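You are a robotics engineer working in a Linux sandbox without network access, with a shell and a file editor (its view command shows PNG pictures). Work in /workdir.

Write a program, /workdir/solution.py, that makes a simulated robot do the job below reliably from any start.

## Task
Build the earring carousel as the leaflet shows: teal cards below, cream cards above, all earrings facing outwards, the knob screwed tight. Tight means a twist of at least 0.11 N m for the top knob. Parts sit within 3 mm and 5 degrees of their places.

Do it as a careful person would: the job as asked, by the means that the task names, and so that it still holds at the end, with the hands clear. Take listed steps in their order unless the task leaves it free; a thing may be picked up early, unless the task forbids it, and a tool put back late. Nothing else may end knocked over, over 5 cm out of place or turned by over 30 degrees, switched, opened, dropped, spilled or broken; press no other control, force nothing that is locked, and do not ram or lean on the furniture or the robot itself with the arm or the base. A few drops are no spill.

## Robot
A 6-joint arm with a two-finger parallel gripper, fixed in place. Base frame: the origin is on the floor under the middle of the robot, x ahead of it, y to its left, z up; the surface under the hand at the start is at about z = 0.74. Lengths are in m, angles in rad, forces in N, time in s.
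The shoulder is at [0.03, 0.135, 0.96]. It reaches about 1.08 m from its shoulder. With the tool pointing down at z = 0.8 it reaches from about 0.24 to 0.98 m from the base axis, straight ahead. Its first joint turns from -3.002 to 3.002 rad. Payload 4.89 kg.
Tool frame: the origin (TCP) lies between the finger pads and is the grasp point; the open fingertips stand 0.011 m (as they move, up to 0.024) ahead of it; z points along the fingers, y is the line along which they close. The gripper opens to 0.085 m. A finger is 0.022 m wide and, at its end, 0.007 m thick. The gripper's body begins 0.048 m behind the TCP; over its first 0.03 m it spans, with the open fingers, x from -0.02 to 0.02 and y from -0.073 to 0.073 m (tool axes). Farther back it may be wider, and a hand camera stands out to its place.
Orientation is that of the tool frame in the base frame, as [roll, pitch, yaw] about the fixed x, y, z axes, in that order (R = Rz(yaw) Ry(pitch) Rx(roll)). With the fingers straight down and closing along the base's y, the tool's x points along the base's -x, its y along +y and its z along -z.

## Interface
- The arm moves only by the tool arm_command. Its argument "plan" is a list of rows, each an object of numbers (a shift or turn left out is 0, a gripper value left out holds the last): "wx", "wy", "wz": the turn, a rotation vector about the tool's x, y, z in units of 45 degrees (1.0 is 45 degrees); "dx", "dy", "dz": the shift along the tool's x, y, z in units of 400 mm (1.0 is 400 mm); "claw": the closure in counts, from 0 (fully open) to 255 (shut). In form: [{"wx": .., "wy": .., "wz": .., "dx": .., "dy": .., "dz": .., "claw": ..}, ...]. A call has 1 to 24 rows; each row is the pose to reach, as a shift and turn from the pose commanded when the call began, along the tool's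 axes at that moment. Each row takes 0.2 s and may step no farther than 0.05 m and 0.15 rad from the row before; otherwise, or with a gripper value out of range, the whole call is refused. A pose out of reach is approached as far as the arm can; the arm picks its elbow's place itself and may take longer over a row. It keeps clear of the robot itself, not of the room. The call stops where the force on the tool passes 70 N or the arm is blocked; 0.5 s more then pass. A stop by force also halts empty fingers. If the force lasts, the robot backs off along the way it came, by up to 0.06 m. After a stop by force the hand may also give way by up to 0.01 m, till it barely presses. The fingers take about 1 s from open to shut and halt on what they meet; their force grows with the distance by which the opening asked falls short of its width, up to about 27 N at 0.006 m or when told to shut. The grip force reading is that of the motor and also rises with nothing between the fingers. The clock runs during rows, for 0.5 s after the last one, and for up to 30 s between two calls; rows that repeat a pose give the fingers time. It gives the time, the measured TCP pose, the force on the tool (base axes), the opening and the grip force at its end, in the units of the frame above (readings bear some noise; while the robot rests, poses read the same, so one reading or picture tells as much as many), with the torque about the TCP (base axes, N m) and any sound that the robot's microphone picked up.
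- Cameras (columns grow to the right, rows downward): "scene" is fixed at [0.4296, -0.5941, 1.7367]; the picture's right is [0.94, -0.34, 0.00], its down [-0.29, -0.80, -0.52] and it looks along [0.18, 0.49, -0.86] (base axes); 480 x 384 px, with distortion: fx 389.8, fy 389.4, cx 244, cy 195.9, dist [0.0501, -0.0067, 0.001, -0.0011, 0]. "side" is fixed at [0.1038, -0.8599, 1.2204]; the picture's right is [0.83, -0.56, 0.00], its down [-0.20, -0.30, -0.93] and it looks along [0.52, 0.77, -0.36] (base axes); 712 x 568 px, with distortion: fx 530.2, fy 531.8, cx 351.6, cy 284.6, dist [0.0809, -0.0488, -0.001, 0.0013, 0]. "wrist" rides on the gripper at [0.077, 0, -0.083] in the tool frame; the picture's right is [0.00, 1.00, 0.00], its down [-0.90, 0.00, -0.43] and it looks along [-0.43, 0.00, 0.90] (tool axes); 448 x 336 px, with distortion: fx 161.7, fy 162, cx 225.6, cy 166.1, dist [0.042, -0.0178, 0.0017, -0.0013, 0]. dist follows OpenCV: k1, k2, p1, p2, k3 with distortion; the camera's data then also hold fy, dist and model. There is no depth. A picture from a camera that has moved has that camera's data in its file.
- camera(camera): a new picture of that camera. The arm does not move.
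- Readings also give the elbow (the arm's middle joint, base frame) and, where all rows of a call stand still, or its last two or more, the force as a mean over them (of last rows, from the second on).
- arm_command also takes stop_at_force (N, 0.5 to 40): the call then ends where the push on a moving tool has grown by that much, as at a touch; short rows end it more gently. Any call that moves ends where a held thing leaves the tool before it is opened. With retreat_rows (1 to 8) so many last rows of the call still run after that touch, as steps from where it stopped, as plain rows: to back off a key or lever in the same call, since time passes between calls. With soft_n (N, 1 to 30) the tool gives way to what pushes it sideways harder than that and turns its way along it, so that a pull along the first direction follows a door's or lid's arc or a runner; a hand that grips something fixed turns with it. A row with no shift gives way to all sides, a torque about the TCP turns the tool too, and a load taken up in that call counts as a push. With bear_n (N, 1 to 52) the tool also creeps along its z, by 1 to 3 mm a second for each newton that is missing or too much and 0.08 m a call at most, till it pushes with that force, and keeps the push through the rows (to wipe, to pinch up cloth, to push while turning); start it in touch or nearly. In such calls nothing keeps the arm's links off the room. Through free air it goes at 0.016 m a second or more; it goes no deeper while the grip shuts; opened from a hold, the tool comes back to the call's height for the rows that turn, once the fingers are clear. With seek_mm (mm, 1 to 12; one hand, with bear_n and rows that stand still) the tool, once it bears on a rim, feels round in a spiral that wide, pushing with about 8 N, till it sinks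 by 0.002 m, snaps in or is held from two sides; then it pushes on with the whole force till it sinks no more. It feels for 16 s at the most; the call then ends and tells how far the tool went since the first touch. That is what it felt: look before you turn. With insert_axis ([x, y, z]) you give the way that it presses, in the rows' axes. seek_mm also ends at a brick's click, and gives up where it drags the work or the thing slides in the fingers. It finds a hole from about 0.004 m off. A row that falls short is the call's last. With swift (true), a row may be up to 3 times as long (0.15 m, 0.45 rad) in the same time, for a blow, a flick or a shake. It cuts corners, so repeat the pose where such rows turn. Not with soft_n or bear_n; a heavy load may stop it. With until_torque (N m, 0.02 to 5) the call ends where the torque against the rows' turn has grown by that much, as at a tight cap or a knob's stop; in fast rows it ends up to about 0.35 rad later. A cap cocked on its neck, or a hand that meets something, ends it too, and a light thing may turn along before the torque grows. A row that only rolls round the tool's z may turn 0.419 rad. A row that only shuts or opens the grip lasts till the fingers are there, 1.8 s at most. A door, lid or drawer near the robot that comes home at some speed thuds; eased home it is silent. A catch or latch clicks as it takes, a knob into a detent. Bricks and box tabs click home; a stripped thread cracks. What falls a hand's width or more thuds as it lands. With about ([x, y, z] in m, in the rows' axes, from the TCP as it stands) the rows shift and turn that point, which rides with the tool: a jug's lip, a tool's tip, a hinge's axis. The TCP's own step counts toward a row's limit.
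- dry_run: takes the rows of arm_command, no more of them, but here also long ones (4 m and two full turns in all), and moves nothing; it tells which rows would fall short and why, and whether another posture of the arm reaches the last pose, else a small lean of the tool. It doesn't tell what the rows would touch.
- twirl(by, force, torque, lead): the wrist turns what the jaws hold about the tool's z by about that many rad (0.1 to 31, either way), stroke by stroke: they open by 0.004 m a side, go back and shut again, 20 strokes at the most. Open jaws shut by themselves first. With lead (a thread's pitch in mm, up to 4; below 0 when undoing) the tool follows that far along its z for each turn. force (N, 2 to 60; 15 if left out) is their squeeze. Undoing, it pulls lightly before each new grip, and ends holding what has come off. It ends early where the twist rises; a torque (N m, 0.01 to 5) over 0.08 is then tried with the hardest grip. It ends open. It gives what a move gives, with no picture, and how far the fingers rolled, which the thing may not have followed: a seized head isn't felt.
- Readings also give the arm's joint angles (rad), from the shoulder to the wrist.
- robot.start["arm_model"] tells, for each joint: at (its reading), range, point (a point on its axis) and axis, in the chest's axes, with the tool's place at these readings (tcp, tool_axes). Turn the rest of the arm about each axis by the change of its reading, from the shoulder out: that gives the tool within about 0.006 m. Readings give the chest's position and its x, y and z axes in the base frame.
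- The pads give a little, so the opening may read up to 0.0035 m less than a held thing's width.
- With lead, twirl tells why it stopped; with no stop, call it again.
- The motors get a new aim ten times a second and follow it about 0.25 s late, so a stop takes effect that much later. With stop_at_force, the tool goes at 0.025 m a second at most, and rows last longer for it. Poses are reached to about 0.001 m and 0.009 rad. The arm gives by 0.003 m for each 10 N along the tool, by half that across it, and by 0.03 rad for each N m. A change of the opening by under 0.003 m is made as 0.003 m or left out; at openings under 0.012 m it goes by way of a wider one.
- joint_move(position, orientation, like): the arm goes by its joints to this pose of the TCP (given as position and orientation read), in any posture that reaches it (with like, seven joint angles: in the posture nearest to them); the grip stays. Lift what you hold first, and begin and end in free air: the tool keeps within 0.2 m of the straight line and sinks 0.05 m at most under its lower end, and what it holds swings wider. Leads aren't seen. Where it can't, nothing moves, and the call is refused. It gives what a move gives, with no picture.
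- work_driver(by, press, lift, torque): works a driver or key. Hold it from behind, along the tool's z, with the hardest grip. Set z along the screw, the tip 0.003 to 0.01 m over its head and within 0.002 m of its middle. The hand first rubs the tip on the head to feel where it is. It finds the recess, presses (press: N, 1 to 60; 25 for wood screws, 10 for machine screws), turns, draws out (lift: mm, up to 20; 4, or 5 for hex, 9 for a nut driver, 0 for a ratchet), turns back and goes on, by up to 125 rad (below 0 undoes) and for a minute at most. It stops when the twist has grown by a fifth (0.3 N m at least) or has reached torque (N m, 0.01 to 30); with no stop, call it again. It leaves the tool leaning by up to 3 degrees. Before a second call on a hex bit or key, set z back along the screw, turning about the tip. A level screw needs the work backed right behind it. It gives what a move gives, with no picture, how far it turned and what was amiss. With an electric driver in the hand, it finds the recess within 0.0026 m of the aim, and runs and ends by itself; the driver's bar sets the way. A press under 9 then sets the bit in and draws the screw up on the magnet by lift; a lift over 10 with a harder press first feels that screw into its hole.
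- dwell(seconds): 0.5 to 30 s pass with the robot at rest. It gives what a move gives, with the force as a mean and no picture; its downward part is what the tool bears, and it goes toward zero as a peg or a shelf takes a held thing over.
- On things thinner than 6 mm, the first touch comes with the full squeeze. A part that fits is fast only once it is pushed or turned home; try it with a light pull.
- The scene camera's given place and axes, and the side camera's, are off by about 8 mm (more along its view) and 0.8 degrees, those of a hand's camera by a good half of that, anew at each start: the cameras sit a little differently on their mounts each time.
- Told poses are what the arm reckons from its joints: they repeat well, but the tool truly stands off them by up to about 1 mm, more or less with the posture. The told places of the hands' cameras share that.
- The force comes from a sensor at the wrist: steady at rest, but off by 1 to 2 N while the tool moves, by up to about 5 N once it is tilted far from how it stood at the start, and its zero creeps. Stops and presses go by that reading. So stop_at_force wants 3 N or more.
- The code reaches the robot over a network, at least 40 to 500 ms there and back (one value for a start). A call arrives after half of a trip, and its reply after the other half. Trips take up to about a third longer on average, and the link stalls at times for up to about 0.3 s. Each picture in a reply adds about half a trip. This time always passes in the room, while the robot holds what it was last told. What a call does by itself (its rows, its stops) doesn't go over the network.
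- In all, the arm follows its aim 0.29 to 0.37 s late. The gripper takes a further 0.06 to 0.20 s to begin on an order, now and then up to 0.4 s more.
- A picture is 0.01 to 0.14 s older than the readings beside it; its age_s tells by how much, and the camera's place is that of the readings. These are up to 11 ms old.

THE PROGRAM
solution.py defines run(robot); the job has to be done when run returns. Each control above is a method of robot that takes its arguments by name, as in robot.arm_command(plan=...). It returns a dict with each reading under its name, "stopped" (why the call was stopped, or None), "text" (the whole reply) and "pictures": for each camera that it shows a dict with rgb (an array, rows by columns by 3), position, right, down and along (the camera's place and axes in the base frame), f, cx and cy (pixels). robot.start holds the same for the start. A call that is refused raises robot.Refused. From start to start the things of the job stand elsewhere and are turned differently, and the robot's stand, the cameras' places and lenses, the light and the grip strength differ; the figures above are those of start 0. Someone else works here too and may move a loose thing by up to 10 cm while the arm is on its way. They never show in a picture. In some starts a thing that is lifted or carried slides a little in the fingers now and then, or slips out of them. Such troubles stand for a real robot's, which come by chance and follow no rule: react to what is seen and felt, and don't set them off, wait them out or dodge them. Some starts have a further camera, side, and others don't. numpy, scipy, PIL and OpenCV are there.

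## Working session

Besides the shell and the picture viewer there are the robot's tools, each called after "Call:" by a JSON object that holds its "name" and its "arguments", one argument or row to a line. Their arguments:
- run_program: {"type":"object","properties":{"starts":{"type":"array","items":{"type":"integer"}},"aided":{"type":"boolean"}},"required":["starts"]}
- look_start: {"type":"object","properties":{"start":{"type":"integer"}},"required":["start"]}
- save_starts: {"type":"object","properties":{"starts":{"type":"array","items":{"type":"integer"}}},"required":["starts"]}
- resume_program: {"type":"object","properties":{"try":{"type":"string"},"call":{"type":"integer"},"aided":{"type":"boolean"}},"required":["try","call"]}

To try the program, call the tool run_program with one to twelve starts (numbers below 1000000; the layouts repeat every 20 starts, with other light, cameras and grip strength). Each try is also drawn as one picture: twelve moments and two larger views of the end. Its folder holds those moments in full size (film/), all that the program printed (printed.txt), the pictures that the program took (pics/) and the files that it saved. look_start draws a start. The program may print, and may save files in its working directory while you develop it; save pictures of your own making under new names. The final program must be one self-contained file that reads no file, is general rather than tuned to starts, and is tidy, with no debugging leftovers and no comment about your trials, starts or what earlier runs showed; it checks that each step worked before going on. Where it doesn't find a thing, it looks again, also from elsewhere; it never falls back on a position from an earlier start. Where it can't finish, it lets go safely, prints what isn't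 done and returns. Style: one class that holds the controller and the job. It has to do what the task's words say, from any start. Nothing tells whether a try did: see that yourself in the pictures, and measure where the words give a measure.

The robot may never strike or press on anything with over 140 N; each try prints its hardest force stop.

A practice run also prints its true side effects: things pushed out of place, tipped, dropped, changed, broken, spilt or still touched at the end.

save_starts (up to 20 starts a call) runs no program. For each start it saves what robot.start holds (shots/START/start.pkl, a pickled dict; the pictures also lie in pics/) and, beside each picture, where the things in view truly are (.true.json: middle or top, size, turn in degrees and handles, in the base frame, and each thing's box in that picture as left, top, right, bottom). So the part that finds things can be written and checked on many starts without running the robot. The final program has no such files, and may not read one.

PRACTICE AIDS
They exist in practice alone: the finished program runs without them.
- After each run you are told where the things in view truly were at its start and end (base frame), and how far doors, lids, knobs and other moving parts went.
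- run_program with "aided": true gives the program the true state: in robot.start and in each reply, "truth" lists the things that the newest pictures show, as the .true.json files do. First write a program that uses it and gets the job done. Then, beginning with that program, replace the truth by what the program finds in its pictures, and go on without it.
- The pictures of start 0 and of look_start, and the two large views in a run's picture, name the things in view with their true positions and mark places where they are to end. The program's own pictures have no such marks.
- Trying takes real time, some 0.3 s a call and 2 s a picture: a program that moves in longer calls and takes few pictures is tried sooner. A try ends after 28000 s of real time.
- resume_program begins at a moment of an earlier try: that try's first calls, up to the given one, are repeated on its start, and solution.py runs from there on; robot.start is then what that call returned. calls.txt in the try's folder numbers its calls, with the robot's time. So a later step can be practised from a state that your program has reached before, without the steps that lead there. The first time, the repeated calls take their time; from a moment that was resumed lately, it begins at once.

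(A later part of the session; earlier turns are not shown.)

```bash
cd /workdir && cat src/d_see.py
```

```text
    # -------------------------------------------------------------------------------------------- seeing

    def snap(self):
        """A picture from the hand's camera. Things in whose place it shows bare table are marked as lost."""
        view = pinhole(self.robot.camera(camera="wrist")["pictures"]["wrist"])
        view.tool = self.tool()
        view.hand = hand_shape(round(np.clip(self.reading["width"], 0, FULL_OPENING) / MM))
        view.usable = view.valid & ~ndimage.binary_dilation(cover(view, view.hand, inverse(self.mount)), iterations=10)
        view.rgb *= self.gains
        view.table = bare_table(view.rgb, view.usable)
        if self.held:
            self.held.pose = view.tool @ self.in_hand
        for thing in self.things:
            if thing.base is None and thing is not self.held and apart(view.tool, thing.pose, 3) < 0.4 and not thing.lost:
                pixels = self.surface(view, thing)
                thing.lost |= len(pixels) > 30 and pick_pixels(view.table, pixels).mean() > 0.25
        self.last_view = view
        return view

    def camera(self, view):
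        return view.tool @ self.mount

    def in_the_way(self, view, thing):
        """The hand and the other things that may overlap a thing in a view, with their poses in the camera's frame."""
        into = inverse(self.camera(view))

        def cone(other):
            centre = apply(into @ other.pose, other.model.centre)
            return unit(centre), np.arcsin(min(other.model.extent / np.linalg.norm(centre), 1))

        axis, spread = cone(thing)
        return [(view.hand, inverse(self.mount))] + [
            (other.model, into @ other.pose) for other in self.things
            if other is not thing and not other.lost
            and np.arccos(min(cone(other)[0] @ axis, 1)) < cone(other)[1] + spread]

    def fit(self, group, views, spread, reaches, pivot=None):
        """Finds the motion of a rigid group of things that suits the views best, without making it.

        spread gives the plausible shift and turn along the pivot's axes. Returns the motion, and the numbers of
        edge points that confirm it and that should have.
        """
        if pivot is None:
            pivot = group[0].pose if leaning(group[0].pose) < 10 * DEG else shift(*middle(group[0]))
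        free = np.flatnonzero(spread)

        def motion(values):
            return pivot @ nudge(np.eye(6)[:, free] @ values) @ inverse(pivot)

        def placer(into, pose):
            return lambda values: into @ motion(values) @ pose

        sights = [(view, thing.model, placer(inverse(self.camera(view)), thing.pose), self.in_the_way(view, thing))
                  for view in views for thing in group]
        values, confirmed, expected = align(sights, np.asarray(spread)[free], reaches)
        return motion(values), confirmed, expected

    def surface(self, view, thing):
        return visible_surface(view, thing.model, inverse(self.camera(view)) @ thing.pose, self.in_the_way(view, thing))

    def colours(self, thing, views):
        """The colours that the views show where a thing is thought to be."""
        pixels = [(view, self.surface(view, thing)) for view in views]
        return np.vstack([np.zeros((0, 3))] + [colours_at(view, p[None])[0] for view, p in pixels if len(p)])

    def showing(self, view, thing):
        """How many edge points of a thing a view shows."""
        pose = inverse(self.camera(view)) @ thing.pose
        return sum(len(edge[0]) for edge in visible_edges(view, thing.model, pose, self.in_the_way(view, thing)))

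    def riders(self, thing):
        """A thing and all that stands in or on it."""
        return [thing] + [rider for other in self.things if other.base is thing for rider in self.riders(other)]

    def bearer(self, thing):
        """What stands on the table under a thing; the thing itself if it is loose."""
        return self.bearer(thing.base) if thing.base else thing

    def displace(self, thing, motion):
        for rider in self.riders(thing):
            rider.pose = motion @ rider.pose

    def measure(self, thing, views, spread=LOOSE, least=0.55):
        """Corrects a thing's pose from views. Returns whether they show it about where it was thought to be."""
        group = [thing] + [rider for rider in self.riders(thing)[1:] if "card" not in rider.name]
        motion, confirmed, expected = self.fit(group, views, spread, (6, 3, 2, 2))
        if confirmed < least * expected + 6:
            return False
        self.displace(thing, motion)
        return True

    def look_at(self, things, distance=0.22, shun=()):
        """Takes a picture from a clear pose that shows these things well, turned away from the views to shun."""
        focus = np.mean([apply(thing.pose, thing.model.solids[0].centre) for thing in things], axis=0)
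        obstacles = self.obstacles(self.held)
        options = []
        for yaw, tilt, scale in product(np.arange(0, 360, 30) * DEG, np.array([-20, 0, 25]) * DEG, (1, 1.3, 1.7)):
            camera = hand_at([0, 0, 0], yaw, tilt) @ self.mount @ turn(x=10 * DEG)
            pose = hand_at(focus - scale * distance * camera[:3, 2] - camera[:3, 3], yaw, tilt)
            if any(unit(focus - self.camera(view)[:3, 3]) @ camera[:3, 2] > 0.9 for view in shun):
                continue
            if self.can_reach(pose) and self.gaps(pose, FULL_OPENING, obstacles, loaded=True).min() > 0.9 * ROOM:
                view = SimpleNamespace(**{**vars(self.last_view), "tool": pose, "hand": hand_shape(85)})
                fronts = [unit(self.camera(view)[:3, 3] - focus) @ thing.pose[:3, 0]
                          for thing in things if "card" in thing.name and thing.base]
                worth = sum(np.log(self.showing(view, thing) + 1) for thing in things) / len(things)
                options.append((self.detour(pose) - worth - min(fronts, default=0), pose))
        if not options:
            raise RuntimeError(f"there is no clear view of the {things[0].name}")
        self.travel(min(options, key=lambda option: option[0])[1], None if self.held else FULL_OPENING)
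        return self.snap()

    # -------------------------------------------------------------------------------------------- finding the things

    def map_table(self, views, height=0.0, masks=None):
        """For each cell at a height over the table: in how many views it lies before bare table, and in any at all."""
        bare, seen = np.zeros(MAP_SIZE), np.zeros(MAP_SIZE)
        for view, mask in zip(views, masks or [view.table for view in views]):
            camera = self.camera(view)
            near = np.linalg.norm(MAP_POINTS - camera[:2, 3], axis=-1) < 1.3 * (camera[2, 3] - self.table - height)
            bare += near & onto_map(view, camera, mask, self.table + height)
            seen += near & onto_map(view, camera, view.usable, self.table + height)
        return bare, seen

    def sweep(self, offset=0.0):
        """Pictures from high above. Places that have turned out not to be over the table are left out."""
        stations = [hand_at([r * np.cos(b), r * np.sin(b), self.table + TALLEST + 0.07], b)
                    for r, step in ((0.46, 36), (0.8, 22)) for b in (np.arange(-4, 4) + offset) * step * DEG]
        stations = [pose for pose in stations if self.can_reach(pose) and abs(heading(pose @ DOWN)) < 85 * DEG]
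        views = []
        while stations:
            pose = stations.pop(np.argmin([self.detour(station) for station in stations]))
            bare, seen = self.map_table(views)
            below = np.linalg.norm(MAP_POINTS - pose[:2, 3], axis=-1) < 0.12
            if np.mean(((bare > 0) | (seen == 0))[below]) > 0.3:
                self.travel(pose, None if self.held else FULL_OPENING)
                views.append(self.snap())
        return views

    def spot(self, thing, views):
        """The likeliest place on the table for a thing in these views, as (score, pose)."""
        model, before = thing.model, thing.pose
        bare, seen = self.map_table(views, model.solids[0].centre[2])
        taken = np.where(seen > 0, 1 - bare / np.maximum(seen, 1), 1) ** 2
        yaws = np.arange(0, np.pi, 4 * DEG) if thing.name == "rack" else [0.0]
        rest = [other for other in self.things if other.base is None and other is not thing and other is not self.held]
        found = [(0.0, before)]
        for point, yaw in footprint_peaks(taken, model, yaws, 6):
            thing.pose = shift(*point, self.table) @ turn(z=yaw)
            if any(overlap(thing, other) for other in rest):
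                continue
            near = sorted(views, key=lambda view: -len(self.surface(view, thing)) / apart(view.tool, thing.pose, 3))[:4]
            thing.pose = self.fit([thing], near, LOOSE * [1, 1, 0, 0, 0, len(yaws) > 1], (4,))[0] @ thing.pose
            colour = likeness(self.colours(thing, near), model.solids[0].material)
            if colour < 0.2:
                continue
            if "tier" in thing.name:
                self.scan_yaw(thing, near[:2])
            motion, confirmed, expected = self.fit([thing], near, LOOSE, (3, 2, 2))
            found.append((colour * confirmed / (expected + 10), motion @ thing.pose))
        thing.pose = before
        return max(found, key=lambda entry: entry[0])

    def scan_yaw(self, tier, views):
        """Turns a tier's model to where its slots meet those in the views."""
        centre, trials = tier.pose, []
        for angle in np.arange(-45, 45, 6) * DEG:
            tier.pose = centre @ turn(z=angle)
            trials.append((sum(self.fit([tier], [view], LOOSE / 3, (2, 2))[1] for view in views), angle))
        tier.pose = centre
        self.displace(tier, centre @ turn(z=max(trials)[1]) @ inverse(centre))

    def discover(self, names, views, least):
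        """Adds the named things to the known ones, the plainest first. Adds views until all are found."""
        wanted = [make(name, np.eye(4)) for name in names]
        offsets = [0.5, 0.25]
        while wanted:
            spots = [self.spot(thing, views) for thing in wanted]
            best = np.argmax([score for score, _ in spots])
            if spots[best][0] > least:
                wanted[best].pose = spots[best][1]
                self.things.append(wanted.pop(best))
            elif offsets:
                views += self.sweep(offsets.pop(0))
            else:
                raise RuntimeError(f"the {wanted[0].name} is nowhere to be seen")

    def calibrate(self, views):
        """Finds the camera's true place on the hand, and the table's height, from many views of the known things."""
        def stand(k, values):
            x, y, yaw = values[7 + 3 * k:10 + 3 * k]
            return shift(x, y, values[6]) @ self.things[k].pose @ turn(z=yaw)

        def placer(view, k):
            return lambda values: inverse(self.camera(view) @ nudge(values[:6])) @ stand(k, values)

        sights = [(view, thing.model, placer(view, k), self.in_the_way(view, thing))
                  for view in views for k, thing in enumerate(self.things) if apart(view.tool, thing.pose) < 0.45]
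        spread = [5 * MM] * 3 + [0.6 * DEG] * 3 + [1 * MM] + [10 * MM, 10 * MM, 5 * DEG] * len(self.things)
        values, confirmed, expected = align(sights, spread, (5, 3, 2, 2))
        for k, thing in enumerate(self.things):
            thing.pose = stand(k, values)
        self.mount = self.mount @ nudge(values[:6])
        self.table += values[6]
        return confirmed / (expected + 1)

    def map_clutter(self, views):
        """Maps all else that stands on the table, as columns that reach as high as the views can't rule out."""
        bare, seen = self.map_table(views)
        regions = ndimage.label(bare > 0)[0]
        self.free_table = regions == 1 + np.bincount(regions.ravel())[1:].argmax()
        points = MAP_POINTS[self.free_table]
        rim = cv2.convexHull(np.stack(cells_of(np.vstack([points, 1.1 * points]))[::-1], axis=-1).astype(np.int32))
        known = np.zeros(MAP_SIZE, bool)
        for thing in self.things:
            known[cells_of(apply(thing.pose, thing.model.skin))] = True
        unknown = (cv2.fillConvexPoly(np.zeros(MAP_SIZE, np.uint8), rim, 1) > 0) & (seen > 0) & (bare == 0)
        standing = unknown = ndimage.binary_opening(unknown & (ndimage.distance_transform_edt(~known) > 5), iterations=2)
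        top = np.zeros(MAP_SIZE)
        for height in np.arange(0.02, TALLEST, 0.02):
            top[standing] = self.table + height
            standing = standing & (self.map_table(views, height)[0] == 0)
        self.clutter_top = ndimage.maximum_filter(top, 2 * int((ROOM + LINK_RADIUS / 2) / CELL) + 1)
        self.clutter_gap = -depth_within(unknown)
        self.map_edge(views)

    def map_edge(self, views):
        """Finds the table's edge that faces the robot: its middle, with x pointing off the table, and its length."""
        corners = cv2.boxPoints(cv2.minAreaRect(MAP_POINTS[self.free_table].astype(np.float32))).astype(float)
        middles = (corners + np.roll(corners, 1, axis=0)) / 2
        outward = unit(middles - corners.mean(axis=0))
        side = np.argmin(outward @ corners.mean(axis=0))
        self.edge = shift(*middles[side], self.table) @ turn(z=np.arctan2(*outward[side, ::-1]))
        self.edge_length = np.linalg.norm(corners[side] - corners[side - 1])
        above = [view for view in views if (inverse(self.edge) @ self.camera(view))[0, 3] < 0]
        motion = self.fit([make("table edge", self.edge)], above, [6 * MM, 0, 0, 0, 0, 1 * DEG], (6, 3, 2))[0]
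        self.edge = motion @ self.edge

    def read_rack(self, rack):
        """Adds the cards that stand in a rack, and tells their colours from a look at their faces."""
        if rack.pose[:2, 0] @ rack.pose[:2, 3] > 0:
            rack.pose = rack.pose @ turn(z=np.pi)
        cards = [make("teal card", rack.pose @ seat, rack) for seat in rack.model.seats]
        self.things += cards
        views = []
        while cards and len(views) < 3:
            views.append(self.look_at(cards, 0.26, views))
            self.measure(rack, views)
            for card in cards:
                colours = self.colours(card, views)
                score, colour = max((likeness(colours, colour), colour) for colour in ("teal", "cream"))
                card.name = f"{colour} card" if score > 0.3 and len(colours) > 40 else "other card"
                card.model = SHAPES[card.name] if len(colours) > 40 else card.model
                card.face = self.face(card, views[-1])
            cards = [card for card in cards if len(self.colours(card, views)) <= 40]

    def survey(self):
        """Finds all the parts and whatever else is on the table, and calibrates the camera on the way."""
        self.things = []
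        views = self.sweep()
        self.discover(["foot", "large tier", "small tier"], views, 0.15)
        self.calibrate(views)
        self.discover(["rack", "rack"], views, 0.5)
        self.map_clutter(views)
        close = []
        for _ in range(3):
            close.append(self.look_at([self.named("large tier")], 0.26, close))
        for tier in self.named("large tier"), self.named("small tier"):
            self.scan_yaw(tier, sorted(views + close, key=lambda view: -self.showing(view, tier))[:2])
        if self.calibrate(views + close) < 0.7:
            raise RuntimeError("the pictures do not agree with each other")
        self.discover(["ring", "spacer", "knob"], views, 0.3)
        self.map_clutter(views)
        for rack in [thing for thing in self.things if thing.name == "rack"]:
            self.read_rack(rack)

    def named(self, name):
        return next(thing for thing in self.things if thing.name == name)

    def find_again(self, thing):
        """Finds a rack or the foot when it is not where it was: first nearby, then all over the table."""
        views, before = [], thing.pose
        for attempt in range(4):
            if attempt < 2:
                views += [self.look_at([thing], 0.36, views)]
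            else:
                views += self.sweep(attempt / 4)
            score, pose = self.spot(thing, views)
            if score > 0.45:
                angle = wrap(heading(pose) - heading(before), np.pi) if thing.name == "rack" else 0.0
                self.displace(thing, shift(*(pose - before)[:3, 3]) @ before @ turn(z=angle) @ inverse(before))
                thing.lost = False
                for tier in [rider for rider in self.riders(thing) if "tier" in rider.name]:
                    self.scan_yaw(tier, [self.look_at([tier], 0.24)])
                return
        raise RuntimeError(f"the {thing.name} is nowhere to be seen")

    def weigh_pixels(self, view, thing):
        """Notes in a view how much each pixel speaks for or against a lost thing, and what may hide it there."""
        view.camera = self.camera(view)
        lines = sight_lines(view) @ view.camera[:3, :3].T
        ground = view.camera[:3, 3] + lines * (self.table - view.camera[2, 3]) / np.minimum(lines[..., 2:], -1e-3)
        rival = np.maximum(view.table, 0.85 * (depth_within(self.table_top())[cells_of(ground)] < 4 * MM))
        view.depth = np.full(view.valid.shape, np.inf)
        for other in self.things:
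            if not other.lost and other is not self.held:
                depth = depth_image(view, other.model, inverse(view.camera) @ other.pose)
                material = other.model.solids[0].material
                alike = resemblance(view.rgb, material) if material else 0.8
                rival = np.maximum(rival, alike * ndimage.binary_dilation(np.isfinite(depth), iterations=2))
                view.depth = np.minimum(view.depth, depth)
        view.evidence = (resemblance(view.rgb, thing.model.solids[0].material) - rival) * view.usable
        view.evidence[[0, -1]] = view.evidence[:, [0, -1]] = 0

    def free_seats(self, carrier, but=None):
        """The empty slots of a rack or tier."""
        cards = [rider for rider in self.riders(carrier)[1:] if rider is not but]
        return [seat for seat in carrier.model.seats if all(apart(card.pose, carrier.pose @ seat) > 20 * MM for card in cards)]

    def guesses(self, thing, views):
        """Poses that suit the views, as (pose, freedom, base): at rest on the table, in a slot, on the rod, anyhow."""
        model, random, foot = thing.model, np.random.default_rng(0), self.named("foot")
        eyes = np.vstack([np.tile(view.camera[:3, 3], (np.sum(view.evidence > 0.4), 1)) for view in views])
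        lines = np.vstack([sight_lines(view)[view.evidence > 0.4] @ view.camera[:3, :3].T for view in views])
        if len(lines) < 10:
            return

        def seeds(heights):
            chosen = random.integers(len(lines), size=len(heights))
            return eyes[chosen] + lines[chosen] * ((heights - eyes[chosen, 2]) / np.minimum(lines[chosen, 2], -0.1))[:, None]

        def breed(turns, centres, freedom):
            return best_silhouette(views, model, turns, centres, freedom, self.table), np.array(freedom)

        yaws = Rotation.from_rotvec(random.uniform(0, 2 * np.pi, (3000, 1)) * [0, 0, 1])
        for tip in [-QUARTER] if "card" in thing.name else [0] if "tier" in thing.name else [0, QUARTER]:
            height = apply(resting(model, turn(y=tip), [0, 0, self.table]), model.centre)[2]
            yield *breed(yaws * Rotation.from_rotvec([0, tip, 0]), seeds(np.full(3000, height)), [1, 1, 0, 0, 0, 1]), None
        yield *breed(Rotation.random(12000, 0), seeds(self.table + 0.22 * random.random(12000) ** 3), [1] * 6), None
        if "card" in thing.name:
            for carrier in self.things:
                for seat in self.free_seats(carrier, thing) if hasattr(carrier.model, "seats") else []:
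                    yield carrier.pose @ seat, np.zeros(6), carrier
        else:
            heights = random.uniform(SEAT_HEIGHT[thing.name], foot.model.height, (3000, 1)) * [0, 0, 1]
            yield *breed(yaws, foot.pose[:3, 3] + model.centre + heights, [0, 0, 1, 0, 0, 1]), foot

    def search(self, thing, views):
        """Moves a lost thing's model to where it explains the views best. Returns how well its edges are confirmed."""
        def worth(pose):
            turns, centres = Rotation.from_matrix(pose[None, :3, :3]), apply(pose, [thing.model.centre])
            return np.ravel(silhouette_worth(views, thing.model, turns, centres, self.table))

        best = 0.0, 0.0, thing.pose, None
        for pose, freedom, base in list(self.guesses(thing, views)):
            if worth(pose)[0] < max(0.2 * worth(pose)[1], 1e-4):
                continue
            thing.pose = pose
            near = sorted(views, key=lambda view: -self.showing(view, thing))[:3]
            if "tier" in thing.name:
                self.scan_yaw(thing, near[:2])
            spread = np.where(freedom, [3 * MM] * 3 + [5 * DEG] * 3, [0.5 * MM] * 2 + [0, 0, 0, 0.5 * DEG])
            motion, confirmed, expected = self.fit([thing], near, spread, (4, 3, 2, 2), shift(*middle(thing)))
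            share = confirmed / (expected + 5)
            merit = worth(motion @ thing.pose)[0] * (0.3 + share) * (0.85 if freedom.all() else 1)
            if merit > best[0]:
                best = merit, share, motion @ thing.pose, base
        thing.pose, thing.base = best[2:]
        return best[1]

    def locate(self, thing):
        """Finds a loose part, however it has come to lie: first near where it was, then all over the table."""
        before, views, share = thing.pose, [], 0.0
        thing.pose, thing.base = resting(thing.model, np.eye(4), [*middle(thing)[:2], self.table]), None
        for attempt in range(10):
            if attempt in (3, 7) and share < 0.3:
                new = self.sweep(attempt / 14)
            else:
                new = [self.look_at([thing], (0.19 if share else 0.27) + thing.model.radius, views[-2:])]
            for view in new:
                self.weigh_pixels(view, thing)
            views += new
            aimed, share = middle(thing), self.search(thing, views)
            if attempt and len(new) == 1 and np.linalg.norm(middle(thing) - aimed) < 40 * MM and share > 0.72 - 0.04 * attempt:
                thing.lost = False
                self.orient(thing, views[-2:], before)
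                return
        raise RuntimeError(f"the {thing.name} is nowhere to be seen")

    def face(self, card, view):
        """The front of a card as a view shows it: log colours against its ground colour, nan where it is not seen."""
        pose = inverse(self.camera(view)) @ card.pose
        eye = inverse(pose)[:3, 3]
        points = np.array(list(product([1], np.arange(-23, 24, 2), np.arange(3, 66, 2)))) * MM
        pixels = project(view, apply(pose, points))
        seen = pick_pixels(view.valid, pixels) & unhidden(points, eye, pose, self.in_the_way(view, card), 2 * MM)
        if seen.sum() < 100 or unit(eye - card.model.centre)[0] < 0.25:
            return np.full((len(points), 3), np.nan)
        colours = np.log(np.maximum(colours_at(view, pixels[None])[0], 0) + 10)
        return np.where(seen[:, None], colours - np.median(colours[seen], axis=0), np.nan)

    def orient(self, thing, views, before):
        """Settles which end of a part is its top and which side of a card its front, where the outline can't tell."""
        if "tier" in thing.name:
            return
        poses, merits = [thing.pose @ half for half in turned_over(thing.model)], []
        for thing.pose in poses:
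            if "card" in thing.name:
                faces = [face for face in (self.face(thing, view) for view in views) if np.isfinite(face).any()]
                merit = max((correlation(face, thing.face) - 0.35 for face in faces), default=0.0)
                merits.append(merit - 0.02 * np.linalg.norm(step_between(before, thing.pose)[3:]))
            else:
                merits.append(0.01 * thing.pose[2, 2] + (thing.name == "knob") * self.hole_shows(thing, views))
        thing.pose = poses[np.argmax(merits)]

    def hole_shows(self, knob, views):
        """Above zero if the views show the knob's hole where it should be, or no hole on its top."""
        total = 0.0
        for view, (height, sign) in product(views, [(0.0, -1), (knob.model.height, 1)]):
            pose = inverse(self.camera(view)) @ knob.pose @ shift(z=height)
            if sign * unit(inverse(pose)[:3, 3])[2] > 0.25:
                rings = [cylinder(radius, 0, 0) for radius in (1, 8)]
                inner, outer = (np.median(colours_at(view, project(view, apply(pose, ring))[None])) for ring in rings)
                total += sign * (inner / outer - 0.75)
        return total

    def find_lost(self):
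        for thing in sorted(self.things, key=lambda thing: -thing.model.extent):
            if thing.lost:
                self.find_again(thing) if thing.name in ("foot", "rack") else self.locate(thing)
```

```bash
cd /workdir && head -c 29000 src/e_job.py
```

```text
    # -------------------------------------------------------------------------------------------- handling

    def grips(self, thing):
        """Ways to hold a thing, as (tool pose in its frame, lean). Its axis runs through the ends of the pads."""
        model, card = thing.model, "card" in thing.name
        hand = hand_shape(round((model.width + SPARE) / MM))
        points, own = np.vstack([hand.fingers, hand.body]), cKDTree(model.skin)
        frame, hold, least, yaws, tilts = np.eye(4), model.hold, 0.0, [-QUARTER, QUARTER] if card else YAWS, TILTS
        if not card and leaning(thing.pose) > 40 * DEG:
            # A part that has tipped over is taken across its waist, from just above what it lies on.
            waist, ground = apply(thing.pose, [0, 0, model.waist]), apply(thing.pose, model.skin)[:, 2].min()
            frame = inverse(thing.pose) @ shift(*waist[:2], ground) @ turn(z=np.arctan2(*thing.pose[1::-1, 2]))
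            hold, least, tilts = 2 * MM, waist[2] - ground, WIDE_TILTS
            yaws = YAWS if leaning(thing.pose) > 175 * DEG else [0, np.pi]
        for yaw, tilt in product(yaws, tilts):
            height = max(hold + 12 * MM * np.cos(tilt) + 11 * MM * abs(np.sin(tilt)), least)
            grip = frame @ hand_at([0, 0, height], yaw, tilt) @ shift(z=12 * MM - fingertip(model.width))
            if own.query(apply(grip, points), distance_upper_bound=ROOM)[0].min() > 4 * MM:
                yield grip, tilt

    def approach(self, thing, distance):
        """The shift from a grip on a thing to where the hand comes from: above, but for a card along its plane."""
        return shift(*distance * thing.pose[:3, 2]) if "card" in thing.name else shift(z=distance)

    def choose_grip(self, thing, goals, liking, leeway=0.0):
        """The easiest grip with which a thing can be taken and brought to one of the goals: cost, grip, goal's index."""
        obstacles, efforts = self.obstacles(thing), {}

        def effort(pose, opening):
            key = tuple(pose[:3].round(3).ravel())
            if key not in efforts:
                free = self.can_reach(shift(z=HOVER) @ pose)
                efforts[key] = self.effort(pose, opening, obstacles, leeway) if free else np.inf
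            return efforts[key]

        best = np.inf, None, None
        for grip, tilt in self.grips(thing):
            cost, start = liking(tilt), thing.pose @ grip
            if cost < best[0]:
                cost += effort(start, thing.model.width + SPARE) + self.detour(start)
            if cost < best[0] and leaning(thing.pose) > 10 * DEG:
                cost += effort(self.approach(thing, HOVER) @ start, thing.model.width + SPARE)
            for index, goal in enumerate(goals if cost < best[0] else []):
                end = goal @ grip
                if abs(end[2, 1]) < 0.2 and end[2, 2] < -0.3:
                    total = cost + effort(end, self.release_opening(thing)) + 3 * max(end[2, 2] + 0.65, 0)
                    total += 0.06 * abs(self.polar(end)[3] - self.polar(start)[3])
                    if total < best[0]:
                        best = total, grip, index
        return best

    def release_opening(self, thing):
        return 13 * MM if "card" in thing.name else thing.model.width + SPARE

    def grasp(self, thing, grip):
        """Closes the fingers on a thing. One that stands upright is measured on the way down."""
        views, card = [], "card" in thing.name
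        standing = thing.base is not None if card else leaning(thing.pose) < 3 * DEG
        for height in (3.5 * HOVER, HOVER) if standing and not card else (HOVER,):
            self.travel(self.within_reach(self.approach(thing, height) @ thing.pose @ grip), thing.model.width + SPARE)
            if standing:
                views.append(self.snap())
                measured = self.bearer(thing)
                measured.lost |= not self.measure(measured, views, LOOSE / 10 if thing.base else LOOSE, 0.4)
            for other in self.things:
                if other.lost:
                    raise RuntimeError(f"the {other.name} is not where it was")
        self.glide(self.approach(thing, HOVER - 8 * MM) @ thing.pose @ grip)
        arrived = self.glide(thing.pose @ grip, 5 * MM, stop_at_force=6)
        if arrived:
            self.set_opening(0.0)
        if not (arrived and self.gripping(thing)):
            thing.lost = True
            self.set_opening(thing.model.width + SPARE)
            self.glide(self.approach(thing, HOVER) @ self.aim)
            raise RuntimeError(f"the fingers did not close on the {thing.name}")

    def pick(self, thing, grip):
        """Takes a thing and lifts it clear."""
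        self.grasp(thing, grip)
        source, base = thing.pose, thing.base
        self.held, self.in_hand, thing.base = thing, centred(inverse(self.tool()) @ source), None
        self.rise(SLOT_DEPTH + thing.model.sag + 5 * MM if "card" in thing.name else HOVER, 8 * MM)
        if "card" not in thing.name and leaning(source) < 3 * DEG:
            self.check_hold(self.snap())
            if self.held_height(source) < HOVER - 6 * MM and base is None:
                self.set_down(source)
                raise RuntimeError(f"the {thing.name} slid in the fingers")

    def check_hold(self, view):
        """Measures how an upright held part sits between the pads, in case it has slid or turned."""
        thing, start = self.held, self.held.pose
        across = start[:3, :3].T @ view.tool[:3, 1]
        contact = shift(z=(thing.model.hold + thing.model.height) / 2) @ turn(z=np.arctan2(-across[0], across[1]))
        before = self.fit([thing], [view], np.zeros(6), (2,))[1]
        best = before + 2, start
        for sag in np.arange(0, min(thing.model.height - thing.model.hold, 30 * MM), 6 * MM):
            thing.pose = shift(z=-sag) @ start
            motion, confirmed, expected = self.fit([thing], [view], SLIDE, (6, 3, 2, 2), start @ contact)
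            if confirmed > max(0.4 * expected, best[0]):
                best = confirmed, motion @ thing.pose
            if confirmed > 0.85 * expected:
                break
        # A small change in height is more likely an error of sight than a slide.
        rise = best[1][2, 3] - start[2, 3]
        thing.pose = shift(z=-rise * (rise > -1.5 * MM)) @ best[1]
        self.in_hand = inverse(view.tool) @ thing.pose

    def holding_at(self, pose, height=0.0):
        """The tool's pose that puts the held thing at a height above a pose."""
        return shift(z=height) @ pose @ inverse(self.in_hand)

    def held_height(self, pose):
        return (self.tool() @ self.in_hand)[2, 3] - pose[2, 3]

    def let_go(self, pose, base):
        thing, self.held = self.held, None
        thing.pose, thing.base = pose, base
        self.set_opening(self.release_opening(thing))
        self.rise(HOVER)

    def free_spots(self, thing):
        """Roomy points on the bare table in easy reach, the best first. Being near the thing counts a little."""
        points, room = MAP_POINTS[::10, ::10].reshape(-1, 2), self.room(thing)[::10, ::10].ravel()
        merit = (np.minimum(room, 0.15) - 0.3 * np.abs(np.linalg.norm(points - self.shoulder[:2], axis=1) - 0.55)
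                 - 0.1 * np.linalg.norm(points - thing.pose[:2, 3], axis=1))
        return [[*point, self.table] for point in points[np.argsort(-merit)[:30:10]]]

    def set_down(self, pose):
        """Lowers the held thing to a pose until it or the fingers touch, and lets go."""
        if apart(self.aim, self.holding_at(pose)) > 3 * MM or abs(leaning(self.aim) - leaning(self.holding_at(pose))) > 3 * DEG:
            self.travel(self.holding_at(pose, self.held.model.sag + 12 * MM))
        self.glide(self.holding_at(pose, -2 * MM), 3 * MM, stop_at_force=4)
        self.let_go(pose, None)

    def hover_over(self, carrier, seat, height):
        """Brings the held thing over its seat and measures both afresh. Returns the seat's pose as seen from there."""
        for attempt in range(3):
            self.travel(self.holding_at(carrier.pose @ seat, height))
            view = self.snap()
            if "card" not in self.held.name:
                self.check_hold(view)
            centre = carrier.pose[:3, 3]
            if self.measure(carrier, [view], LOOSE / 10, 0.35):
                goal = carrier.pose @ seat
                self.displace(carrier, shift(*centre - carrier.pose[:3, 3]))
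                return goal
            self.find_again(self.bearer(carrier))
        raise RuntimeError(f"the {carrier.name} can't be made out")

    def enter(self, carrier, seat, rim, depth, offsets, force):
        """Lowers the held thing until it is so deep past a rim, whose height over the seat is given.

        Where it lands on the rim, it is measured again and tried a little aside. Returns where it is heading.
        """
        landings, hover = {}, rim + self.held.model.sag + 5 * MM
        for offset in offsets:
            if landings and min(landings.values()) < max(landings.values()) - depth:
                offset = min(landings, key=landings.get)
            goal = self.hover_over(carrier, seat, hover) @ shift(*np.multiply(offset, MM))
            if self.glide(self.holding_at(goal, rim + 3 * MM), 4 * MM, stop_at_force=force + 2):
                self.glide(self.holding_at(goal, rim - depth - 4 * MM), 1.6 * MM, stop_at_force=force)
            height = self.tool()[2, 3]
            if height < max([self.holding_at(goal, rim)[2, 3], *landings.values()]) - depth:
                return goal
            landings[offset] = height
            self.rise(hover - self.held_height(goal))
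        raise RuntimeError(f"the {self.held.name} does not go in")

    def slot_in(self, carrier, seat):
        """Puts the held card into a slot of a rack or tier."""
        goal = self.enter(carrier, seat, SLOT_DEPTH, 5 * MM, CARD_OFFSETS, 3)
        self.glide(self.holding_at(goal, 0.5 * MM), 2 * MM, stop_at_force=5)
        self.let_go(carrier.pose @ seat, carrier)

    # -------------------------------------------------------------------------------------------- things that lie awkwardly

    def move_part(self, thing, leeway):
        """Puts a part on an open place, as nearly upright as one grip allows. Returns whether a grip was found."""
        for tip in (0, QUARTER) if leaning(thing.pose) > 40 * DEG and "tier" not in thing.name else (0,):
            rolls = YAWS + np.arctan2(*thing.pose[2, 1::-1]) if tip else [0, ]
            goals = [resting(thing.model, turn(z=yaw) @ turn(y=tip) @ turn(z=roll), spot)
                     for spot in self.free_spots(thing) for yaw in YAWS[::2] for roll in rolls]
            if thing.name in ("ring", "spacer"):
                goals += [goal @ turned_over(thing.model)[1] for goal in goals]
            _, grip, index = self.choose_grip(thing, [shift(z=10 * MM) @ goal for goal in goals], lambda tilt: 0.0, leeway)
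            if grip is not None:
                upright = leaning(thing.pose) < 3 * DEG
                self.pick(thing, grip)
                self.set_down(goals[index])
                thing.lost = not upright
                return True
        return False

    def rack_seats(self, card):
        """The empty slots of both racks as (rack, seat), with the card facing either way."""
        return [(rack, seat @ turn(z=yaw)) for rack in self.things if rack.name == "rack"
                for seat in self.free_seats(rack, card) for yaw in (0, np.pi)]

    def move_card(self, card, leeway):
        """Stands a card in a rack. Returns whether a grip was found."""
        seats = [(rack, seat) for rack, seat in self.rack_seats(card) if apart(card.pose, rack.pose @ seat) > 20 * MM]
        _, grip, index = self.choose_grip(card, [rack.pose @ seat for rack, seat in seats], abs, leeway)
        if grip is not None:
            self.pick(card, grip)
            self.slot_in(*seats[index])
        return grip is not None

    def lay_flat(self):
        """Lays the held card on the open table, face up, by leaning it back on its lower edge."""
        card = self.held
        goals = [resting(card.model, turn(z=yaw) @ turn(y=-35 * DEG), spot) for spot in self.free_spots(card) for yaw in YAWS]
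        obstacles = self.obstacles(card)
        self.set_down(min(goals, key=lambda goal: self.effort(self.holding_at(goal), 30 * MM, obstacles)
                          + self.detour(self.holding_at(goal))))
        card.lost = True

    def drag(self, card, poses, spots):
        """Presses two fingertips on one of these spots of a card and slides it through these poses."""
        obstacles, best = self.obstacles(card), (np.inf, None)
        motions = [pose @ inverse(card.pose) for pose in poses]
        for (rank, spot), yaw in product(enumerate(spots), YAWS):
            start = hand_at(apply(card.pose, spot) + [0, 0, MM + fingertip(PRESS_OPENING)], yaw)
            cost = 0.3 * rank + self.detour(start) + 5 * abs(start[:3, 1] @ card.pose[:3, 0])
            path = [motion @ start for motion in motions]
            if cost < best[0] and np.abs(np.diff([self.wrist(pose)[3] for pose in path])).max() < 2:
                checks = path[:-1:3] + path[-1:]
                for pose in checks:
                    cost += self.effort(pose, PRESS_OPENING, obstacles, 10 * MM) / len(checks) if cost < best[0] else 0
                best = min(best, (cost, path), key=lambda option: option[0])
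        path = best[1]
        if path is None:
            return False
        self.travel(shift(z=HOVER / 2) @ path[0], PRESS_OPENING)
        self.glide(shift(z=-4 * MM) @ path[0], 3 * MM, stop_at_force=3)
        for first in range(0, len(path), ROWS_PER_CALL):
            level = shift(z=self.aim[2, 3] - path[0][2, 3])
            self.drive([level @ pose for pose in path[first:first + ROWS_PER_CALL]], bear_n=PRESS)
        card.pose = poses[-1]
        self.rise(HOVER, 8 * MM)
        return True

    def sliding(self, card, points, angle, stride):
        """The poses of a card whose middle follows level points, and which then turns by an angle."""
        centre, lengths = middle(card), lengths_along(points)
        places = resample(points, lengths, np.linspace(0, lengths[-1], int(lengths[-1] / stride) + 2))
        steps = [(place, 0.0) for place in places] + [(places[-1], a) for a in np.linspace(0, angle, int(abs(angle) / 0.1) + 2)]
        return [shift(*place, centre[2]) @ turn(z=angle) @ shift(*-centre) @ card.pose for place, angle in steps]

    def overhang(self, card, goals, liking):
        """The best pose for a flat card with its top over the table's edge, to be taken to one of the goals from."""
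        tipped = turn(y=QUARTER) @ turn(z=np.pi * (card.pose[2, 0] > 0))
        lying = resting(card.model, tipped, [OVERHANG - card.model.height / 2, 0, MM])
        start, room, options = card.pose, self.room(card), [(np.inf, None)]
        for along in np.arange(0.12 - self.edge_length / 2, self.edge_length / 2 - 0.12, 0.05):
            card.pose = self.edge @ shift(y=along) @ lying
            if room[cells_of(apply(card.pose, [0, 0, -40 * MM]))] > 0.06:
                options.append((self.choose_grip(card, goals, liking)[0] + 2 * apart(card.pose, start), card.pose))
        card.pose = start
        return min(options, key=lambda option: option[0])[1]

    def slide_card(self, card, goals, liking):
        """Slides a card that can't be gripped: into the open, up to the table's edge, and at last part way over it."""
        spots = [np.array([0, y, z]) * MM for y in (0, -14, 14) for z in (34, 22, 46, 10, 58)]
        if abs(card.pose[2, 0]) < 0.98 or middle(card)[2] > self.table + 6 * MM:
            spots.sort(key=lambda spot: apply(card.pose, spot)[2])
            path = self.route(card, middle(card), self.free_spots(card)[0])[:10]
            card.lost = True
            return self.drag(card, self.sliding(card, path, 0.0, 5 * MM), spots)
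        goal = self.overhang(card, goals, liking)
        for _ in range(8 if goal is not None else 0):
            end = apply(goal, card.model.centre)
            short, aside = np.abs((end - middle(card)) @ self.edge[:3, :2])
            angle = wrap(np.arctan2(*goal[1::-1, 2]) - np.arctan2(*card.pose[1::-1, 2]))
            if short < 2.5 * MM and aside < 15 * MM and abs(angle) < 3 * DEG:
                return True
            if np.hypot(short, aside) < RUN_UP + 20 * MM and abs(angle) < 15 * DEG:
                moved = self.drag(card, self.sliding(card, np.array([middle(card), end])[:, :2], angle, 3 * MM), spots[1:2])
            else:
                path = self.route(card, middle(card), end - RUN_UP * self.edge[:3, 0])[:30]
                moved = self.drag(card, self.sliding(card, path, angle * (len(path) < 30), 6 * MM), spots)
            if not moved:
                return False
            card.lost = not self.measure(card, [self.look_at([card], 0.2)])
            self.find_lost()
        return False


    def fetch(self, thing, carrier, seats, liking):
        """Picks a thing up for one of a carrier's seats and returns that seat. Where no grip serves, moves it first."""
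        for _ in range(5):
            self.find_lost()
            goals, card = [carrier.pose @ seat for seat in seats], "card" in thing.name
            for leeway in 0.0, 30 * MM:
                if card or leaning(thing.pose) < 3 * DEG:
                    _, grip, index = self.choose_grip(thing, goals, liking, leeway)
                    if grip is not None:
                        self.pick(thing, grip)
                        return seats[index]
                if self.move_card(thing, leeway) if card else self.move_part(thing, leeway):
                    break
            else:
                if not (card and thing.base is None and self.slide_card(thing, goals, liking)):
                    break
        raise RuntimeError(f"there is no clear way to take the {thing.name}")

    def recover(self):
        """Empties the hand and brings it into free air after a setback."""
        thing = self.held
        if thing and self.gripping(thing):
            foot = self.named("foot")
            threaded = apart(self.aim @ self.in_hand, foot.pose) < 15 * MM
            self.rise(max(SLOT_DEPTH, threaded * (foot.model.height + HOVER - self.held_height(foot.pose))), 8 * MM)
            if "card" in thing.name:
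                self.lay_flat()
            else:
                self.set_down(shift(*self.free_spots(thing)[0]) @ turn(z=heading(self.aim @ self.in_hand)))
                thing.lost = True
        else:
            if thing:
                self.held, thing.pose, thing.lost = None, self.aim @ self.in_hand, True
            self.set_opening(min(self.reading["width"] + SPARE, FULL_OPENING))
            self.rise(HOVER)

    # -------------------------------------------------------------------------------------------- the job

    def check_seated(self, thing):
        """Looks at a part that should be in its place. If it is not seen there, it counts as lost."""
        views = []
        for _ in range(3):
            views.append(self.look_at([thing], 0.2 + 0.8 * thing.model.radius, views))
            self.measure(self.bearer(thing), views[-1:])
            if "tier" in thing.name:
                self.measure(thing, views[-1:], LOOSE * [0.03, 0.03, 0, 0, 0, 1])
            spread = SLACK if "card" in thing.name else [0.3 * MM, 0.3 * MM, 5 * MM, 0, 0, 0]
            motion, confirmed, expected = self.fit([thing], views[-1:], spread, (6, 3, 2, 2))
            off = step_between(thing.pose, motion @ thing.pose)
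            if confirmed > 0.4 * expected + 4 and np.linalg.norm(off[:3]) < 3 * MM and np.linalg.norm(off[3:]) < 5 * DEG:
                return views[-1]
        thing.lost = True
        raise RuntimeError(f"the {thing.name} is not seen in its place")

    def stack(self, name):
        """Threads a part onto the rod and lowers it all the way. The tiers' pockets are set parallel."""
        self.find_lost()
        thing, foot = self.named(name), self.named("foot")
        yaws = YAWS
        if name == "small tier":
            yaws = heading(self.named("large tier").pose) - heading(foot.pose) + QUARTER * np.arange(4)
        seats = [shift(z=SEAT_HEIGHT[name]) @ turn(z=yaw) for yaw in yaws]
        off = min((step_between(foot.pose @ seat, thing.pose) for seat in seats), key=lambda step: abs(step[5]))
        if thing.base is foot and abs(off[2]) < 2 * MM and (name != "small tier" or abs(off[5]) < 2 * DEG):
            thing.pose = foot.pose @ shift(z=SEAT_HEIGHT[name]) @ turn(z=heading(thing.pose) - heading(foot.pose))
        else:
            seat = self.fetch(thing, foot, seats, lambda tilt: 0.5 * abs(tilt - 5 * DEG))
            goal = self.enter(foot, seat, foot.model.height - SEAT_HEIGHT[name], STUD_LENGTH + 4 * MM, ROUND_OFFSETS, 8)
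            for _ in range(3):
                self.glide(self.holding_at(goal, -1 * MM), 10 * MM, stop_at_force=10)
                if self.held_height(goal) < 2.5 * MM:
                    break
            self.let_go(foot.pose @ seat, foot)
        self.check_seated(thing)

    def screw_knob(self):
        """Sets the knob on the stud and turns it tight."""
        def straight(tilt):
            return np.inf if tilt else 0.0

        self.find_lost()
        knob, foot = self.named("knob"), self.named("foot")
        seats = [shift(z=SEAT_HEIGHT["knob"]) @ turn(z=yaw) for yaw in YAWS]
        if knob.base is foot and leaning(knob.pose) < 3 * DEG:
            self.grasp(knob, self.choose_grip(knob, [knob.pose], straight)[1])
        else:
            self.enter(foot, self.fetch(knob, foot, seats, straight), foot.model.height - SEAT_HEIGHT["knob"], 4 * MM,
                       ROUND_OFFSETS, 4)
        self.held, knob.pose, knob.base = None, foot.pose @ seats[0], foot
        stops = 0
        for _ in range(8):
            self.reading = self.robot.twirl(by=25, force=15, torque=TIGHT, lead=1.0)
            self.aim, self.opening = self.tool(), self.reading["width"]
            stops += "torque asked" in (self.reading["stopped"] or "")
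            if stops == 2:
                break
        else:
            knob.lost = True
            raise RuntimeError("the knob does not get tight")
        self.rise(HOVER)
        self.check_seated(knob)

    def read_card(self, card):
        """Looks at the front of a card in a slot. Returns whether it stands on its feet rather than on its head."""
        sides = []
        for card.pose in card.pose, card.pose @ turn(z=np.pi):
            face = self.face(card, self.check_seated(card))
            sides.append((pattern(face), card.pose, face))
            if pattern(face) > 0.15:
                break
        _, card.pose, face = max(sides, key=lambda side: side[0])
        if correlation(face[::-1], card.face) > max(correlation(face, card.face) + 0.1, 0.3):
            return False
        card.face = face if card.base.name == "rack" else card.face
        return True

    def hang_card(self, colour, tier_name):
        """Moves one card of a colour into a free pocket of a tier, earrings outwards."""
        def hanging():
            return card.base is tier and card.pose[:2, 0] @ (card.pose - tier.pose)[:2, 3] > 0

        self.find_lost()
        tier = self.named(tier_name)
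        cards = [thing for thing in self.things if thing.name == f"{colour} card" and not thing.done]
        if not cards:
            raise RuntimeError(f"no {colour} card is left")
        card = max(cards, key=lambda card: (card.base is None or card.base.name != "rack", np.hypot(*card.pose[:2, 3])))
        for _ in range(4):
            if card.base and not self.read_card(card):
                self.pick(card, self.choose_grip(card, [card.pose], abs, 30 * MM)[1])
                self.lay_flat()
            elif hanging():
                card.done = True
                return
            self.slot_in(tier, self.fetch(card, tier, self.free_seats(tier, card), lambda tilt: abs(tilt - 30 * DEG) / 2))
        raise RuntimeError(f"the {colour} card does not hang right")

    def build(self):
        steps = [("finding the parts", self.survey),
                 ("the ring", lambda: self.stack("ring")),
                 ("the large tier", lambda: self.stack("large tier")),
                 *[(f"teal card {k + 1}", lambda: self.hang_card("teal", "large tier")) for k in range(4)],
                 ("the spacer", lambda: self.stack("spacer")),
                 ("the small tier", lambda: self.stack("small tier")),
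                 ("the knob", self.screw_knob),
                 *[(f"cream card {k + 1}", lambda: self.hang_card("cream", "small tier")) for k in range(4)]]
        while steps and self.persist(*steps[0]):
            steps.pop(0)
        self.persist("clearing the hand", self.recover)
        print("Not done: " + ", ".join(name for name, _ in steps) if steps else "The carousel is built.")

    def persist(self, name, step):
        """Tries a step until it has worked, recovering from each setback. Returns whether it has."""
        for attempt in range(ATTEMPTS):
            try:
                if attempt:
                    self.recover()
                step()
                return True
            except (RuntimeError, self.robot.Refused) as trouble:
                print(f"Setback at {name}: {trouble}.")
        return False


def run(robot):
    CarouselBuilder(robot).build()
```

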